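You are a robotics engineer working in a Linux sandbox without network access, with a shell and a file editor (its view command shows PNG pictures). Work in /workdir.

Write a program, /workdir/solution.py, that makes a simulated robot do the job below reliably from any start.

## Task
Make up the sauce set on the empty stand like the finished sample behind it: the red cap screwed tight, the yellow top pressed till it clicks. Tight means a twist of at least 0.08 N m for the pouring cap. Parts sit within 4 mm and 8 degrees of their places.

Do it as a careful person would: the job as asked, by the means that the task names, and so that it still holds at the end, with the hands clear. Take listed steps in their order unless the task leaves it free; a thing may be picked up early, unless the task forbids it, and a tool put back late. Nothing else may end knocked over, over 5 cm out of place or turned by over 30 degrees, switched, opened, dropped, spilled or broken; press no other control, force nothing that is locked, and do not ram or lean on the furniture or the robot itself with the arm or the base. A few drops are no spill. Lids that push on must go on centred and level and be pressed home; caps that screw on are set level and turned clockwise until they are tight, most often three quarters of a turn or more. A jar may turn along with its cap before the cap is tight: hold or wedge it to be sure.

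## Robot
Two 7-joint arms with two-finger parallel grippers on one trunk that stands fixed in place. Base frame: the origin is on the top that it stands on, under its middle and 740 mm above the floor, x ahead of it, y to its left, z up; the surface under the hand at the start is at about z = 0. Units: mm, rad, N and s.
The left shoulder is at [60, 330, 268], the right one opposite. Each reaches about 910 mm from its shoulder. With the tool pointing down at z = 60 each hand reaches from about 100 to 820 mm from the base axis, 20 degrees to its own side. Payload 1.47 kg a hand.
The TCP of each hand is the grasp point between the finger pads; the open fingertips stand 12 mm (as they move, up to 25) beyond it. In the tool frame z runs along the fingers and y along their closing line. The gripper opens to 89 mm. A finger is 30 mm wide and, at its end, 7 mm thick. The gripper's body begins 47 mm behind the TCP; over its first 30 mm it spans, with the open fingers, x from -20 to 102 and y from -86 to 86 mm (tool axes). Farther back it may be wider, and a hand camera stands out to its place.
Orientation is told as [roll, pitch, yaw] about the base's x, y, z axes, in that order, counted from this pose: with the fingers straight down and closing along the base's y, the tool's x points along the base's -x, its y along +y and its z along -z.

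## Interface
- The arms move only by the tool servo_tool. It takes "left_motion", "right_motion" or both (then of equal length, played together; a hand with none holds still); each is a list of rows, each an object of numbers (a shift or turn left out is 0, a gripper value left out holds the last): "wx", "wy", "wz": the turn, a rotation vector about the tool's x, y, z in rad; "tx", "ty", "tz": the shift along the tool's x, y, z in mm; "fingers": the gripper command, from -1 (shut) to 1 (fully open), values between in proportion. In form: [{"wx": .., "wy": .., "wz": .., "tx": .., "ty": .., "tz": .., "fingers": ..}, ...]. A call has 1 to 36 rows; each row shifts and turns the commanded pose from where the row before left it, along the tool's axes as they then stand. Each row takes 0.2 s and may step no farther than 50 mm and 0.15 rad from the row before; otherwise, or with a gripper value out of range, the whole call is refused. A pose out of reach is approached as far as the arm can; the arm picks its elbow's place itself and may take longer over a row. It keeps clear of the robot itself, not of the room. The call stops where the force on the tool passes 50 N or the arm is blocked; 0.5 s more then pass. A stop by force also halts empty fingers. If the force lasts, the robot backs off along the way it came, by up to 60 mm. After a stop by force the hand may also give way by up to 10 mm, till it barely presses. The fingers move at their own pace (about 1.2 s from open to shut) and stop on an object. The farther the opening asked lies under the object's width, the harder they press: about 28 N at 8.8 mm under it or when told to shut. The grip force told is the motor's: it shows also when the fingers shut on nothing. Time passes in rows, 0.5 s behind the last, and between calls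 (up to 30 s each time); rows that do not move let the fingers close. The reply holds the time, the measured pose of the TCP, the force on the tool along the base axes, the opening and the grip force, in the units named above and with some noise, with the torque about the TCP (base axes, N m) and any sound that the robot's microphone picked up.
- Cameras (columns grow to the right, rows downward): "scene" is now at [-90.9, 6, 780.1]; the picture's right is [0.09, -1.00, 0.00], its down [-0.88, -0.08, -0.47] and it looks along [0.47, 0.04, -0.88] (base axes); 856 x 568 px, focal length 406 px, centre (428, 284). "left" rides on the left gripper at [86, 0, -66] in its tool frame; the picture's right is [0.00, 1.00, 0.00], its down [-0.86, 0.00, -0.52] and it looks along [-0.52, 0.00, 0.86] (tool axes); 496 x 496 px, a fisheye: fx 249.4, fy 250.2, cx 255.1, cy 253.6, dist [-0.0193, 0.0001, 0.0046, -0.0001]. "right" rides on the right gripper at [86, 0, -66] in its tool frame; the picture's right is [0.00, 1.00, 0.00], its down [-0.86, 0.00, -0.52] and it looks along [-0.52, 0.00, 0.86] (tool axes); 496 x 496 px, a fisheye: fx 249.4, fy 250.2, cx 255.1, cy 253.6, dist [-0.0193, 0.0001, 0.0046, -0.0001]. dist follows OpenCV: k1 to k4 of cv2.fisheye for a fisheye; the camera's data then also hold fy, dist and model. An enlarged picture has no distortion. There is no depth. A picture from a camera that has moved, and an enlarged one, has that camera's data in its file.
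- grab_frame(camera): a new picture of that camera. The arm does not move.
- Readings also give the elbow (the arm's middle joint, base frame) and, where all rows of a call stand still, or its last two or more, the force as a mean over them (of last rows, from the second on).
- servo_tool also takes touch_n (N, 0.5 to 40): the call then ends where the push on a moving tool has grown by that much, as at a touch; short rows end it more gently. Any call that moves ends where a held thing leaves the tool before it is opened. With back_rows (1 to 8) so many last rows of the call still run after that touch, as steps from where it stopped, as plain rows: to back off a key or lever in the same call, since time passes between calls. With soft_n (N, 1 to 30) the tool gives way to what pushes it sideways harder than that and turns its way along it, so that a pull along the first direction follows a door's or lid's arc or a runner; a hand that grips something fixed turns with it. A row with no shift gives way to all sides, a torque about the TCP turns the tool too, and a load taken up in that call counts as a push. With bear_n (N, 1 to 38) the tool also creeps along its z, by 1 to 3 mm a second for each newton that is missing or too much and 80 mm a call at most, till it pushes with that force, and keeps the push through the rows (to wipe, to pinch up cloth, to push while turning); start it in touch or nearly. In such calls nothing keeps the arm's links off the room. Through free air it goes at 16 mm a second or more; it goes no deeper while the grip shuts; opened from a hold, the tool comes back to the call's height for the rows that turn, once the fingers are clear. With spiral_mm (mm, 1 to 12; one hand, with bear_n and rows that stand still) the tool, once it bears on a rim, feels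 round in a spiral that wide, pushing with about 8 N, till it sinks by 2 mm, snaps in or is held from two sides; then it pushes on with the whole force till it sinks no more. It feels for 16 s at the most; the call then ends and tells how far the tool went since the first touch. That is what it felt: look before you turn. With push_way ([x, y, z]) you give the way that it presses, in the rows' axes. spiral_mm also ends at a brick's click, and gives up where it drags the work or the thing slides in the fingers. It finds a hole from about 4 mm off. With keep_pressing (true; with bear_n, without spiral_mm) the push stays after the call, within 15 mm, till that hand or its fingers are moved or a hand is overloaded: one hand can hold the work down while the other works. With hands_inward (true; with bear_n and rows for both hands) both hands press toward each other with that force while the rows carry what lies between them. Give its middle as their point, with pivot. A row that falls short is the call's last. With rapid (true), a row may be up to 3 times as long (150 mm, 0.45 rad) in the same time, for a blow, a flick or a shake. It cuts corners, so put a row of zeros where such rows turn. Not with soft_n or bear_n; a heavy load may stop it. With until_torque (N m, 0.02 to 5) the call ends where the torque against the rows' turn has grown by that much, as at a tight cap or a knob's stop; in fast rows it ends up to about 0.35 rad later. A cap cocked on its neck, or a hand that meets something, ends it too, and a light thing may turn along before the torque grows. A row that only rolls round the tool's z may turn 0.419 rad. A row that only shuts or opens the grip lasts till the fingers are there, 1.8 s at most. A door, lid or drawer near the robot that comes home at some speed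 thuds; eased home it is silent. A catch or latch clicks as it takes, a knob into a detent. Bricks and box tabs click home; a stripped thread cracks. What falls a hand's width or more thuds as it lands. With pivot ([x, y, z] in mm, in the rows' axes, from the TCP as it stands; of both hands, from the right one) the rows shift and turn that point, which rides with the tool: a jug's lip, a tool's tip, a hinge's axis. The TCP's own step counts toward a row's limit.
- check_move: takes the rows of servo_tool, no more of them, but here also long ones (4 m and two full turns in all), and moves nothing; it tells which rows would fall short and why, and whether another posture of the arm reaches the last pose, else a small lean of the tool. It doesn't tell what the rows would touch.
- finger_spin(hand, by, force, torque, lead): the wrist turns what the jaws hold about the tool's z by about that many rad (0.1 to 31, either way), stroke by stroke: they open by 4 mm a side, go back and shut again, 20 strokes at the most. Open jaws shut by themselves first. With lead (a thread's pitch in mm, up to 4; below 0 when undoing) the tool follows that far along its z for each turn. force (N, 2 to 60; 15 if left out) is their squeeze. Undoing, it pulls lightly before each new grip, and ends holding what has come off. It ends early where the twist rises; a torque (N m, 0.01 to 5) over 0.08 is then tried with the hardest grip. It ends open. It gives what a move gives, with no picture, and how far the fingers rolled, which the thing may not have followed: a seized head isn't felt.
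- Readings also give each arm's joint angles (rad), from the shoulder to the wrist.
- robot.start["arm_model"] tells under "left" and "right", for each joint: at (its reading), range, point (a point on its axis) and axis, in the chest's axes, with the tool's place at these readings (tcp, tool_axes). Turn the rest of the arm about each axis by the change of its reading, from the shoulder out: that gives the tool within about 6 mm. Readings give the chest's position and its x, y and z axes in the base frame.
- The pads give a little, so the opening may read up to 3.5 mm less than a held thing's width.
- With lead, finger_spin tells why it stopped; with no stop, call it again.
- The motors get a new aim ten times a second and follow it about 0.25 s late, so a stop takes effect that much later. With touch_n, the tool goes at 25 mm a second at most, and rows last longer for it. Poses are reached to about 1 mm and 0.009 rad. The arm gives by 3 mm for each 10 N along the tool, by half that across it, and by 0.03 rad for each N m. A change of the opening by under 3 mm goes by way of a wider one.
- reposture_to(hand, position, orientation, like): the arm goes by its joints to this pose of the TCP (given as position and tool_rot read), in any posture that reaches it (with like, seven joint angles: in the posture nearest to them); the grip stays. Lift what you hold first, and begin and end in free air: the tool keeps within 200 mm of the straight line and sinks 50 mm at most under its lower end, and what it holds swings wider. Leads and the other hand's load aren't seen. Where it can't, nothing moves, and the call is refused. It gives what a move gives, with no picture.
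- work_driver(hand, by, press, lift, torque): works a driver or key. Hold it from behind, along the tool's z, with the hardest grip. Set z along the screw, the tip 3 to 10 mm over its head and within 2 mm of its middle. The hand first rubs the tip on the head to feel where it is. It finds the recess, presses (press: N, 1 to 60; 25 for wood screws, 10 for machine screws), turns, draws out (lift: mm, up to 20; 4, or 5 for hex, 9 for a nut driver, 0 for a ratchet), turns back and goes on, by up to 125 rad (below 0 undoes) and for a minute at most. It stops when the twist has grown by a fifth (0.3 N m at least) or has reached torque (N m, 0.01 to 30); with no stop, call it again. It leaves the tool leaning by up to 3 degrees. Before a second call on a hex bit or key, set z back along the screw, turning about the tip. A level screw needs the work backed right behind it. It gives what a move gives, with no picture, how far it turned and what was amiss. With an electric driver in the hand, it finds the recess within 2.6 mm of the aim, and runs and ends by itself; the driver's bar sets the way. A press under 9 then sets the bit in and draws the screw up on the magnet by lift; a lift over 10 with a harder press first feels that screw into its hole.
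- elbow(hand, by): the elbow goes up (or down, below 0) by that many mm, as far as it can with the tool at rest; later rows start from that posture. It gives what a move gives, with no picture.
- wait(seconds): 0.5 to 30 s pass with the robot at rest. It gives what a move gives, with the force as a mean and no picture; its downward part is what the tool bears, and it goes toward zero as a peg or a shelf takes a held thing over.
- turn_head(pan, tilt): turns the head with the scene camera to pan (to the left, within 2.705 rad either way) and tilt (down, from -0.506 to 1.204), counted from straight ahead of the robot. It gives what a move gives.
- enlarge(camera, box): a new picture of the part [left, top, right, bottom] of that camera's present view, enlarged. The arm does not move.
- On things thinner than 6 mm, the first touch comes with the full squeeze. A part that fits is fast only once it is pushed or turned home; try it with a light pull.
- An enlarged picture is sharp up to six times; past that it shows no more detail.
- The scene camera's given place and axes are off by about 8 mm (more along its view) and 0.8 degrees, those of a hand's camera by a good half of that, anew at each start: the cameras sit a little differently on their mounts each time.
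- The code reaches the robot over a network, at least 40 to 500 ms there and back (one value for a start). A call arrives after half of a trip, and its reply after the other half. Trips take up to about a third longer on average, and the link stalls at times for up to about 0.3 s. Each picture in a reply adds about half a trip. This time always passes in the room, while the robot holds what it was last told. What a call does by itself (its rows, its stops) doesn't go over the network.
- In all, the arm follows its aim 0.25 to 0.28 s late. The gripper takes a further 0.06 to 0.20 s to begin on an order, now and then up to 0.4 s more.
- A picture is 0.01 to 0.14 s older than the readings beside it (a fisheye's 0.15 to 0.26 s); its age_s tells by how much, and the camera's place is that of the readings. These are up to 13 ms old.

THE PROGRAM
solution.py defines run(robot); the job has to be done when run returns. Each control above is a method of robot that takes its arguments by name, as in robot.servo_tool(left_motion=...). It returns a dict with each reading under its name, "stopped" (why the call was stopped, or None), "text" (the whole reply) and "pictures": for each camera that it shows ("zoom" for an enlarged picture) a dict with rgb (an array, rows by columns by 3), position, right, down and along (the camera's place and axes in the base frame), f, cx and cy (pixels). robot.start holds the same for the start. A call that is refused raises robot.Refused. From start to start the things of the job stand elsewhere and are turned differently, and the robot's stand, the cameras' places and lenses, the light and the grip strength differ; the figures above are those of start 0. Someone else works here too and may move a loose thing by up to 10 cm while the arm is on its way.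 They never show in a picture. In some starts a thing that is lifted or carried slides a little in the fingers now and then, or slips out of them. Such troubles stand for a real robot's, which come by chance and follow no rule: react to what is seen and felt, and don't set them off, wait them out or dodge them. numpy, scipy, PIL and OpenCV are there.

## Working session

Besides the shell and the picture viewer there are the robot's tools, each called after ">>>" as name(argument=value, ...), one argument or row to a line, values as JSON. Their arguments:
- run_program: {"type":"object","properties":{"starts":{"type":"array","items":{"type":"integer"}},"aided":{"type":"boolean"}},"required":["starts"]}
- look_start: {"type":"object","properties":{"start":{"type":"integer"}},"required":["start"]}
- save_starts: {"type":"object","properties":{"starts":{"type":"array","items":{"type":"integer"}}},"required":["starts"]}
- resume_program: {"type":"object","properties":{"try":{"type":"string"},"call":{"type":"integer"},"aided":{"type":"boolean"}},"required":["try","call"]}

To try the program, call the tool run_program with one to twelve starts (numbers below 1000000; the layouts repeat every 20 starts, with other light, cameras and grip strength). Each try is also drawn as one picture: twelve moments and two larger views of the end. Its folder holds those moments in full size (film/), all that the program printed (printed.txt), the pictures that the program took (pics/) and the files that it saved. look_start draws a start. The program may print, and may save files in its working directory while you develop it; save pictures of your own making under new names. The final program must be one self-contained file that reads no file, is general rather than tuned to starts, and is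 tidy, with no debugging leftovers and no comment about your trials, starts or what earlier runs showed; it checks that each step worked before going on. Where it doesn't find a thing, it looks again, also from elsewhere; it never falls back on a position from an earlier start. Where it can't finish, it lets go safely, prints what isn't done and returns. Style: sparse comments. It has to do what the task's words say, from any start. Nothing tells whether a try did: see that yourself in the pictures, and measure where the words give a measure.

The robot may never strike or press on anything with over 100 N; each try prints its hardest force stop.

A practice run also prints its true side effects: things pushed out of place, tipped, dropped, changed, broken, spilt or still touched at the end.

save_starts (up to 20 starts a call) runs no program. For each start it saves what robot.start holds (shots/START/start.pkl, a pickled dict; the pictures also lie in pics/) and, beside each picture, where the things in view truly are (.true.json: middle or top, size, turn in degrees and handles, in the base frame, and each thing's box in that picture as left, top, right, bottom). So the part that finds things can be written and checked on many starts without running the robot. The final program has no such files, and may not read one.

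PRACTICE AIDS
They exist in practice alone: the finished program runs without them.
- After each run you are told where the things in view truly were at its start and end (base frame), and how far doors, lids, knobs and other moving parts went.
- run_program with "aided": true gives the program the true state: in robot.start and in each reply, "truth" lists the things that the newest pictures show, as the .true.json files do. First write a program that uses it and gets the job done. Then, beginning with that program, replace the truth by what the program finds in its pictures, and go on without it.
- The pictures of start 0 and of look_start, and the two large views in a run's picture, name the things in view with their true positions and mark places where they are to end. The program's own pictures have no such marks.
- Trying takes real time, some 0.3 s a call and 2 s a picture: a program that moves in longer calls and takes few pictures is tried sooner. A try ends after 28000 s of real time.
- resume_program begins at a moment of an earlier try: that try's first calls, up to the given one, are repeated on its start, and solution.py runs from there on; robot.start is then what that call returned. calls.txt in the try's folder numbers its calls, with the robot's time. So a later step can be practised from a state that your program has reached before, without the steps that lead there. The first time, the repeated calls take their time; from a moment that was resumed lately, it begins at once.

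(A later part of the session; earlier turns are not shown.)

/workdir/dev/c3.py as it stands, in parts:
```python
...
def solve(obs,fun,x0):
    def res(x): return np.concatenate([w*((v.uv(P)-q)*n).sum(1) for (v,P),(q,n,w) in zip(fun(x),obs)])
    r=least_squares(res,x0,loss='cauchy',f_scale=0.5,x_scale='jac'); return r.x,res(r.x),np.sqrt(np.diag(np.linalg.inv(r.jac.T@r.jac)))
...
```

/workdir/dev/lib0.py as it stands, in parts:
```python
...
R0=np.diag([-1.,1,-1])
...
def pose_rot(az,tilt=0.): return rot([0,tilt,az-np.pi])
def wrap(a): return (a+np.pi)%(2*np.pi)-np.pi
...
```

```bash
cd /workdir; cat > dev/kin.py <<'EOF'
class Arm:
    def __init__(s,m,chest):
        s.at=np.array(m['at']); s.pt=np.array(m['point'])+chest; s.ax=np.array(m['axis']); s.ax/=np.linalg.norm(s.ax,axis=1)[:,None]
        s.tcp=np.array(m['tcp'])+chest; s.R=np.array(m['tool_axes']).T; s.lim=np.array(m['range'])
    def fk(s,q):
        Rs=Ro.from_rotvec(s.ax*(q-s.at)[:,None]).as_matrix(); R=np.eye(3); t=np.zeros(3); P=[];A=[]
        for i in range(7):
            P.append(R@s.pt[i]+t); A.append(R@s.ax[i]); t=t+R@(s.pt[i]-Rs[i]@s.pt[i]); R=R@Rs[i]
        return R@s.tcp+t,R@s.R,np.array(P),np.array(A)
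    def ik(s,p,R,q,n=30,free=[0,1,3,4,5,6]):
        q=np.array(q,float)
        for _ in range(n):
            p0,Rq,P,A=s.fk(q); e=np.r_[(p-p0)/300,Ro.from_matrix(R@Rq.T).as_rotvec()]
            if np.abs(e).max()<1e-3: return q
            J=np.vstack([np.cross(A,p0-P).T/300,A.T])[:,free]; d=J.T@np.linalg.solve(J@J.T+1e-3*np.eye(6),e); q[free]+=d*min(1,0.5/np.abs(d).max())
EOF
python3 - <<'EOF'
exec(open('dev/lib0.py').read()); exec(open('dev/kin.py').read())
d=pickle.load(open('shots/0/start.pkl','rb')); A={h:Arm(d['arm_model'][h],np.array(d['chest position'])) for h in ('left','right')}
for h,q in (('left',[-1.414, -1.178, 0.906, 2.363, 0.822, 1.696, 0.75]),('left',[0.07, 0.864, -0.374, 1.934, 0.843, 1.998, -3.06]),('right',[0.712, -0.476, -0.11, 2.573, -0.059, 1.044, -2.498])):
    p,R,P,_=A[h].fk(np.array(q)); print(p,Ro.from_matrix(R@R0).as_euler('xyz'),P[2:].round().tolist())
print(A['left'].fk(np.zeros(7))[2],A['left'].fk(np.zeros(7))[:2])
D=np.radians; seed=[0,-0.3,0,2.2,0,1.2,0]
for h,s in (('left',1),('right',-1)): print(h,A[h].ik(np.array([380,s*330,260]),pose_rot(s*np.pi/2),seed))
for c in ([315,178],[280,70],[300,0],[393,-68]):
  for h in ('left','right'):
    for az in range(-150,181,30):
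        a=D(az); p=np.array([*c,58.]); q=A[h].ik(p+[0,0,150],pose_rot(a),seed)
        if q is None: continue
        q[6]=wrap(q[6])
        for t in np.linspace(0,D(88),5):
            if q is not None: q=A[h].ik(p+[0,0,150],pose_rot(a,t),q)
        if q is not None: q=A[h].ik(p,pose_rot(a,D(88)),q)
        if q is not None:
            m=np.minimum(q-A[h].lim[:,0],A[h].lim[:,1]-q).min()
            if m>0: print(c,h,az,q,round(m,2),A[h].fk(q)[2][4].round())
EOF
```

```text
[380.56 330.23 259.47] [ 0.    0.   -1.57] [[18.0, 63.0, 380.0], [61.0, 68.0, 410.0], [329.0, 274.0, 506.0], [329.0, 274.0, 506.0], [380.0, 330.0, 409.0]]
[360.09 243.54  58.78] [0.02 1.54 0.97] [[282.0, 314.0, 458.0], [315.0, 331.0, 421.0], [497.0, 446.0, 143.0], [497.0, 446.0, 143.0], [447.0, 366.0, 64.0]]
[ 328.58 -149.12  199.75] [-0.  0.  0.] [[-42.0, -418.0, 528.0], [-3.0, -392.0, 552.0], [268.0, -194.0, 447.0], [268.0, -194.0, 447.0], [329.0, -149.0, 349.0]]
[[  60.1   330.    267.9 ]
 [  60.1   330.    267.9 ]
 [  60.15  330.01  560.92]
 [ 112.68  330.03  560.9 ]
 [  35.15  330.03  903.27]
 [  35.15  330.03  903.27]
 [ -40.87  330.05 1000.28]] (array([ -40.88,  330.16, 1150.08]), array([[-1.,  0., -0.],
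       [-0., -1.,  0.],
       [-0.,  0.,  1.]]))
left [-0.   -0.54  0.    2.44  0.    1.23  1.57]
right [ 0.   -0.54  0.    2.44  0.    1.23  1.57]
[315, 178] left -150 [ 0.03  0.84  0.    1.9   0.59  1.88 -2.92] 0.13 [518. 314. 141.]
[315, 178] left -120 [-0.18  0.69  0.    2.25  0.88  1.67 -2.98] 0.07 [427. 395. 142.]
[315, 178] left 60 [ 1.24  0.7   0.    2.23 -0.86  1.68  2.98] 0.08 [182. -27. 142.]
[315, 178] left 90 [ 1.03  0.84  0.    1.88 -0.57  1.89  2.92] 0.13 [299. -66. 141.]
[315, 178] left 120 [ 0.79  0.97  0.    1.6  -0.3   2.08  2.98] 0.07 [427. -39. 142.]
[315, 178] left 180 [ 0.27  0.97  0.    1.62  0.31  2.07 -2.98] 0.08 [559. 190. 142.]
[315, 178] right -30 [ 1.54  1.23  0.    1.14 -1.18  1.88  2.44] 0.61 [ 79. 258. 125.]
[315, 178] right 0 [ 1.55  0.89  0.    1.82 -1.58  1.53  2.7 ] 0.35 [ 71. 146. 135.]
[315, 178] right 30 [ 1.44  0.7   0.    2.23 -2.21  1.4   2.97] 0.09 [110.  45. 141.]
[315, 178] right 90 [ 0.82  0.67  0.    2.29  2.38  1.4  -3.02] 0.04 [306. -66. 142.]
[315, 178] right 120 [ 0.68  0.83  0.    1.93  1.7   1.48 -2.76] 0.29 [413. -47. 137.]
[315, 178] right 150 [ 0.66  1.13  0.    1.33  1.24  1.78 -2.5 ] 0.55 [504.  17. 128.]
[280, 70] left -150 [ 0.28  0.8   0.    1.99  0.83  1.78 -2.88] 0.17 [482. 209. 140.]
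[280, 70] left -120 [ 0.13  0.64  0.    2.38  1.18  1.58 -3.02] 0.03 [394. 286. 142.]
[280, 70] left 30 [ 1.57  0.69  0.    2.25 -1.06  1.64  2.97] 0.09 [ 62. -41. 141.]
[280, 70] left 60 [ 1.4   0.86  0.    1.86 -0.73  1.86  2.86] 0.19 [ 140. -131.  140.]
[280, 70] left 90 [ 1.19  1.04  0.    1.48 -0.45  2.11  2.89] 0.17 [ 261. -174.  140.]
[280, 70] left 150 [ 0.7   1.13  0.    1.28  0.23  2.25 -2.99] 0.07 [497. -42. 142.]
[280, 70] left 180 [ 0.48  0.98  0.    1.59  0.54  2.03 -2.86] 0.19 [524.  91. 140.]
[280, 70] right -60 [ 1.46  1.24  0.    1.09 -0.79  2.16  2.6 ] 0.45 [124. 262. 132.]
[280, 70] right -30 [ 1.59  0.93  0.    1.73 -1.07  1.78  2.72] 0.34 [ 53. 165. 136.]
[280, 70] right 0 [ 1.63  0.71  0.    2.21 -1.5   1.55  2.91] 0.14 [ 36.  53. 141.]
[280, 70] right 120 [ 0.5   0.69  0.    2.24  1.54  1.54 -2.93] 0.12 [ 388. -149.  141.]
[280, 70] right 150 [ 0.54  0.91  0.    1.77  1.1   1.76 -2.73] 0.32 [476. -78. 136.]
[280, 70] right 180 [ 0.66  1.21  0.    1.15  0.81  2.13 -2.61] 0.44 [524.  31. 132.]
[300, 0] left -150 [ 0.4   0.88  0.    1.82  0.96  1.8  -2.78] 0.27 [498. 145. 138.]
[300, 0] left -120 [ 0.31  0.68  0.    2.27  1.35  1.58 -2.95] 0.1 [410. 218. 141.]
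[300, 0] left 0 [ 1.58  0.62  0.    2.43 -1.55  1.54  3.05] 0.01 [ 56.   7. 142.]
[300, 0] left 30 [ 1.53  0.79  0.    2.01 -1.1   1.69  2.84] 0.21 [  77. -103.  139.]
[300, 0] left 60 [ 1.4   1.02  0.    1.52 -0.78  1.99  2.74] 0.32 [ 152. -197.  136.]
[300, 0] left 90 [ 1.22  1.31  0.    0.94 -0.51  2.36  2.75] 0.3 [ 271. -244.  137.]
[300, 0] left 150 [ 0.75  1.49  0.    0.6   0.41  2.55 -2.79] 0.27 [525. -99. 138.]
[300, 0] left 180 [ 0.55  1.13  0.    1.3   0.67  2.13 -2.73] 0.33 [544.  31. 136.]
[300, 0] right -150 [ 0.75  1.49  0.    0.6   0.41  2.55 -2.79] 0.26 [524.  99. 138.]
[300, 0] right -90 [ 1.22  1.31  0.    0.94 -0.51  2.36  2.75] 0.3 [271. 244. 137.]
[300, 0] right -60 [ 1.4   1.02  0.    1.52 -0.78  1.99  2.74] 0.32 [152. 196. 136.]
[300, 0] right -30 [ 1.53  0.79  0.    2.01 -1.1   1.69  2.84] 0.21 [ 77. 102. 139.]
[300, 0] right 0 [ 1.58  0.62  0.    2.43 -1.56  1.54  3.05] 0.01 [ 56.  -7. 142.]
[300, 0] right 120 [ 0.31  0.68  0.    2.27  1.35  1.58 -2.95] 0.1 [ 410. -218.  141.]
[300, 0] right 150 [ 0.4   0.88  0.    1.82  0.96  1.8  -2.78] 0.27 [ 498. -145.  138.]
[300, 0] right 180 [ 0.55  1.13  0.    1.3   0.67  2.13 -2.73] 0.33 [544. -31. 136.]
[393, -68] left -150 [ 0.43  1.17  0.    1.25  1.06  1.94 -2.53] 0.53 [583.  92. 129.]
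[393, -68] left -120 [ 0.38  0.86  0.    1.88  1.43  1.6  -2.74] 0.31 [489. 158. 137.]
[393, -68] left -90 [ 0.45  0.66  0.    2.31  2.01  1.46 -2.99] 0.07 [381. 176. 142.]
[393, -68] left 0 [ 1.34  0.72  0.    2.18 -1.79  1.48  2.9 ] 0.15 [149. -50. 140.]
[393, -68] left 30 [ 1.36  0.94  0.    1.7  -1.28  1.69  2.66] 0.39 [ 164. -160.  134.]
[393, -68] left 60 [ 1.29  1.33  0.    0.94 -0.99  2.1   2.45] 0.61 [ 229. -255.  125.]
[393, -68] right -90 [ 1.04  1.2   0.    1.16 -0.67  2.19  2.69] 0.37 [360. 176. 135.]
[393, -68] right -60 [ 1.19  0.92  0.    1.73 -0.95  1.83  2.75] 0.31 [246. 129. 137.]
[393, -68] right -30 [ 1.27  0.71  0.    2.2  -1.34  1.59  2.91] 0.14 [173.  39. 141.]
[393, -68] right 90 [ 0.06  0.62  0.    2.42  1.62  1.53 -3.04] 0.01 [ 385. -312.  142.]
[393, -68] right 120 [ 0.09  0.8   0.    1.99  1.15  1.68 -2.83] 0.23 [ 495. -291.  139.]
[393, -68] right 150 [ 0.21  1.04  0.    1.49  0.82  1.98 -2.71] 0.35 [ 588. -218.  136.]
[393, -68] right 180 [ 0.38  1.38  0.    0.82  0.57  2.39 -2.69] 0.37 [ 637. -101.  135.]
```

```bash
cd /workdir && ls -la . dev runs && cat dev/lib0.py && cat dev/kin.py && cat dev/e7.py
```

```text
.:
total 60
drwxr-xr-x  7 agent agent  4096 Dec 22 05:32 .
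drwxr-xr-x 22 root  root   4096 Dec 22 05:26 ..
drwxr-xr-x  2 agent agent  4096 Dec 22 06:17 dev
-rw-r--r--  1 agent agent 21724 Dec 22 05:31 layouts.txt
drwxr-xr-x  2 agent agent  4096 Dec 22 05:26 pics
drwxr-xr-x 13 agent agent  4096 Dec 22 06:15 runs
drwxr-xr-x 22 agent agent  4096 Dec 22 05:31 shots
-rw-r--r--  1 agent agent  6381 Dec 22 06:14 solution.py
drwxr-xr-x  3 agent agent  4096 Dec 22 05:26 start0

dev:
total 8028
drwxr-xr-x 2 agent agent    4096 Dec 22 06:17 .
drwxr-xr-x 7 agent agent    4096 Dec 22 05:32 ..
-rw-r--r-- 1 agent agent 2413296 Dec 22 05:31 all0.png
-rw-r--r-- 1 agent agent 2499648 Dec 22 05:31 all1.png
-rw-r--r-- 1 agent agent    1554 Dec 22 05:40 c1.py
-rw-r--r-- 1 agent agent    1844 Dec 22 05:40 c2.py
-rw-r--r-- 1 agent agent    1651 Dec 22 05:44 c3.py
-rw-r--r-- 1 agent agent     293 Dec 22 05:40 cal0.pkl
-rw-r--r-- 1 agent agent    1319 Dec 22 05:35 e1.py
-rw-r--r-- 1 agent agent    1351 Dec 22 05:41 e2.py
-rw-r--r-- 1 agent agent    1921 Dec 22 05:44 e3.py
-rw-r--r-- 1 agent agent    1092 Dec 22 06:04 e3lib.py
-rw-r--r-- 1 agent agent     934 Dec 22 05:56 e4.py
-rw-r--r-- 1 agent agent    1878 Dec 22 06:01 e5.py
-rw-r--r-- 1 agent agent    2220 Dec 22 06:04 e6.py
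-rw-r--r-- 1 agent agent    2381 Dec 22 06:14 e7.py
-rw-r--r-- 1 agent agent    3400 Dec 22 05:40 fit0.py
-rw-r--r-- 1 agent agent     948 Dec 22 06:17 kin.py
-rw-r--r-- 1 agent agent    4000 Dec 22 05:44 lib0.py
-rw-r--r-- 1 agent agent 1341290 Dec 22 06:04 m.png
-rw-r--r-- 1 agent agent 1883380 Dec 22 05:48 m2.png
-rw-r--r-- 1 agent agent     765 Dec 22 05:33 mont.py

runs:
total 52
drwxr-xr-x 13 agent agent 4096 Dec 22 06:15 .
drwxr-xr-x  7 agent agent 4096 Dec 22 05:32 ..
drwxr-xr-x  3 agent agent 4096 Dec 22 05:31 002_start1
drwxr-xr-x  4 agent agent 4096 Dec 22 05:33 003_start0
drwxr-xr-x  4 agent agent 4096 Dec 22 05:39 004_start0
drwxr-xr-x  4 agent agent 4096 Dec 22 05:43 005_start0
drwxr-xr-x  4 agent agent 4096 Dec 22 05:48 006_start0
drwxr-xr-x  4 agent agent 4096 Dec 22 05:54 007_start0
drwxr-xr-x  4 agent agent 4096 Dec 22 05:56 008_start0
drwxr-xr-x  4 agent agent 4096 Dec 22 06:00 009_start0
drwxr-xr-x  4 agent agent 4096 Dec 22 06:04 010_start0
drwxr-xr-x  4 agent agent 4096 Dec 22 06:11 011_start0
drwxr-xr-x  4 agent agent 4096 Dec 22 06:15 012_start5
import numpy as np, pickle, cv2
from scipy.spatial.transform import Rotation as Ro
np.set_printoptions(precision=2,suppress=True,linewidth=200)
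R0=np.diag([-1.,1,-1])
def rot(rpy): return Ro.from_euler('xyz',rpy).as_matrix()@R0
def pose_rot(az,tilt=0.): return rot([0,tilt,az-np.pi])
def wrap(a): return (a+np.pi)%(2*np.pi)-np.pi
SH={'left':np.array([60,330.]),'right':np.array([60,-330.])}
def tip(o): return 12+np.sqrt(55**2-(35.465-(89-o)/2)**2)-42.04
def project(c,P):
    d=np.atleast_2d(P)-c['position']; X=np.stack([d@c['right'],d@c['down'],d@c['along']],-1)
    if c.get('model')=='fisheye':
        r=np.hypot(X[:,0],X[:,1]); t=np.arctan2(r,X[:,2]); k=c['dist']; td=t*(1+k[0]*t**2+k[1]*t**4+k[2]*t**6+k[3]*t**8)
        return np.stack([c['cx']+c['f']*td*X[:,0]/r,c['cy']+c['fy']*td*X[:,1]/r],-1)
    return np.stack([c['cx']+c['f']*X[:,0]/X[:,2],c['cy']+c['f']*X[:,1]/X[:,2]],-1)
class B:
    def __init__(s,robot):
        s.robot=robot; s.r=robot.start; s.shots=[]; s.T={}; s.upd(robot.start); s.lens=dict(robot.start.get('pictures',{}))
    def upd(s,r):
        if 'left_position' in r: s.r=r
        for t in r.get('truth',[]): s.T[t['name']]=t
        return r
    def p(s,h): return np.array(s.r[h+'_position'],float)
    def R(s,h): return rot(s.r[h+'_tool_rot'])
    def az(s,h,p,R):
        a0=np.arctan2(p[1]-SH[h][1],p[0]-SH[h][0]); y=R[:,1]
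        return a0+wrap(np.arctan2(y[0],-y[1])*-1*-1-a0) if False else a0+wrap(np.arctan2(y[1],y[0])+np.pi/2-a0)
    def rows(s,h,p,az,tilt=0.,step=40,turn=0.14):
        p0,Ra=s.p(h),s.R(h); p=np.array(p,float)
        a0=s.az(h,p0,Ra); Rb=pose_rot(az,tilt); a1=s.az(h,p,Rb)
        L0=pose_rot(a0).T@Ra; L1=pose_rot(a1).T@Rb; w=Ro.from_matrix(L0.T@L1).as_rotvec()
        n=int(max(np.linalg.norm(p-p0)/step,np.hypot(a1-a0,np.linalg.norm(w))/turn))+1
        rows=[];Rc=Ra
        for i in range(1,n+1):
            Rn=pose_rot(a0+(a1-a0)*i/n)@L0@Ro.from_rotvec(w*i/n).as_matrix()
            t=Rc.T@(p-p0)/n; v=Ro.from_matrix(Rc.T@Rn).as_rotvec()
            rows.append(dict(tx=t[0],ty=t[1],tz=t[2],wx=v[0],wy=v[1],wz=v[2])); Rc=Rn
        return rows
    def servo(s,h,rows,**kw):
        for i in range(0,len(rows),36):
            r=s.upd(s.robot.servo_tool(**{h+'_motion':rows[i:i+36]},**kw))
            if r['stopped']: break
        return r
    def move(s,h,p,az,tilt=0.,fix=0,step=40,**kw):
        r=s.servo(h,s.rows(h,p,az,tilt,step),**kw)
        for i in range(fix):
            e=s.p(h)-p
            r=s.servo(h,s.rows(h,p,az,tilt)+[{}])
        return r
    def grip(s,h,o):
        return s.servo(h,[dict(fingers=o/44.5-1)])
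    def show(s,h,tag=''):
        r=s.r; ex={k:v for k,v in r.items() if not k.startswith(('left_','right_','chest','head','truth','pictures','text','time','stopped')) and 'joints allow' not in k}
        print(tag,r['time'],h,r[h+'_position'],r[h+'_tool_rot'],'F',r[h+'_contact_force'],'T',r[h+'_torque'],'o',r[h+'_opening'],r[h+'_grip_force'],(r['stopped'] or '')[:110],ex)
    def cam(s,h):
        R=s.R(h); c=dict(s.lens[h]) if h in s.lens else dict(f=249.4,fy=250.2,cx=255.1,cy=253.6,dist=[-0.0193,0.0001,0.0046,-0.0001],model='fisheye')
        c.update(position=s.p(h)+R@[86,0,-66.5],right=R[:,1],down=R@[-0.856,0,-0.517],along=R@[-0.517,0,0.856]); return c
    def zoom(s,h,c,rad,tag=''):
        c=np.array(c,float); cam=s.cam(h); uv=project(cam,c)[0]; k=250*rad/np.linalg.norm(c-cam['position'])
        box=[int(max(0,uv[0]-k)),int(max(0,uv[1]-k)),int(min(496,uv[0]+k)),int(min(496,uv[1]+k))]
        r=s.upd(s.robot.enlarge(camera=h,box=box)); return s.keep(h,r['pictures']['zoom'],tag,box)
    def full(s,h,tag=''):
        r=s.upd(s.robot.grab_frame(camera=h)); return s.keep(h,r['pictures'][h],tag,None)
    def keep(s,h,pic,tag,box):
        s.shots.append(dict(pic,hand=h,tag=tag,box=box,p=s.p(h) if h!='scene' else None,R=s.R(h) if h!='scene' else None,opening=s.r.get(h+'_opening'),truth=dict(s.T))); return pic
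    def save(s,name): pickle.dump(s.shots,open(name,'wb'))
class Arm:
    def __init__(s,m,chest):
        s.at=np.array(m['at']); s.pt=np.array(m['point'])+chest; s.ax=np.array(m['axis']); s.ax/=np.linalg.norm(s.ax,axis=1)[:,None]
        s.tcp=np.array(m['tcp'])+chest; s.R=np.array(m['tool_axes']).T; s.lim=np.array(m['range'])
    def fk(s,q):
        Rs=Ro.from_rotvec(s.ax*(q-s.at)[:,None]).as_matrix(); R=np.eye(3); t=np.zeros(3); P=[];A=[]
        for i in range(7):
            P.append(R@s.pt[i]+t); A.append(R@s.ax[i]); t=t+R@(s.pt[i]-Rs[i]@s.pt[i]); R=R@Rs[i]
        return R@s.tcp+t,R@s.R,np.array(P),np.array(A)
    def ik(s,p,R,q,n=30,free=[0,1,3,4,5,6]):
        q=np.array(q,float)
        for _ in range(n):
            p0,Rq,P,A=s.fk(q); e=np.r_[(p-p0)/300,Ro.from_matrix(R@Rq.T).as_rotvec()]
            if np.abs(e).max()<1e-3: return q
            J=np.vstack([np.cross(A,p0-P).T/300,A.T])[:,free]; d=J.T@np.linalg.solve(J@J.T+1e-3*np.eye(6),e); q[free]+=d*min(1,0.5/np.abs(d).max())
D=np.radians
def run(robot):
    b=B(robot)
    def park(h,s):
        r=b.upd(robot.reposture_to(hand=h,position=[380,s*330,260],orientation=[0,0,-s*np.pi/2],like=[0,-0.3,0,2.2,0,1.2,-1.57])); print(h,r[h+'_position'],r[h+'_tool_rot'],r[h+'_joint angles'],r[h+'_elbow'],r['time'])
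    park('left',1); park('right',-1)
    b.keep('scene',robot.grab_frame(camera='scene')['pictures']['scene'],'s',None)
    for h,c,z in (('left',(90,25),27),('right',(90,25),27),('right',(72,-208),55),('left',(72,-208),55),('right',(74,-111),55),('right',(88,-39),50),('left',(157,405),114)):
        for tilt in (0,-0.3,0.3):
            out=''
            for az in range(-180,180,45):
                p0=b.p(h); R=pose_rot(D(az),tilt); a0=b.az(h,p0,b.R(h)); a1=b.az(h,np.array([*c,z]),R)
                mid=np.array([max(c[0],250),c[1],220.]); rows=[]; Rc=b.R(h); pc=p0
                for p,Rn in ((p0,pose_rot((a0+a1)/2)),(mid,pose_rot(a1)),(np.array([*c,z+70.]),R),(np.array([*c,z*1.]),R)):
                    t=Rc.T@(p-pc); v=Ro.from_matrix(Rc.T@Rn).as_rotvec(); rows.append(dict(tx=t[0],ty=t[1],tz=t[2],wx=v[0],wy=v[1],wz=v[2])); Rc=Rn; pc=p
                r=robot.check_move(**{h+'_motion':rows}); t=r['text']
                out+=' | %d %s'%(az,'OK' if t.startswith('every') else t[t.find('(')+5:][:48].replace('the arm would meet','').replace("the robot's",'').replace('short by',''))
            print(h,c,tilt,out)
    b.move('left',[400,100,260],D(0)); b.grip('left',40)
    b.move('right',[400,-200,250],D(90)); b.move('right',[400,-200,250],D(90),D(110)); b.servo('right',[{},{}]); b.zoom('right',b.p('left')+[0,0,70],130,'g'); b.shots[-1]['other']=(b.p('left'),b.R('left'),40)
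    b.move('left',[400,100,260],D(-90)); b.servo('right',[{},{}]); b.zoom('right',b.p('left')+[0,0,70],130,'g'); b.shots[-1]['other']=(b.p('left'),b.R('left'),40)
    b.grip('left',89); b.servo('right',[{},{}]); b.zoom('right',b.p('left')+[0,0,70],130,'g'); b.shots[-1]['other']=(b.p('left'),b.R('left'),89)
    b.move('right',[400,-200,250],D(90)); b.move('left',[380,330,260],D(0))
    b.move('right',[200,-200,200],D(110)); b.move('right',[200,-200,200],D(130),D(70)); b.servo('right',[{},{}]); b.zoom('right',[20,0,90],110,'mast')
    b.move('right',[200,-200,200],D(110)); b.move('right',[330,0,200],D(0),-0.5); b.servo('right',[{},{}]); b.zoom('right',[20,0,90],110,'mast')
    b.save('e7.pkl')
```

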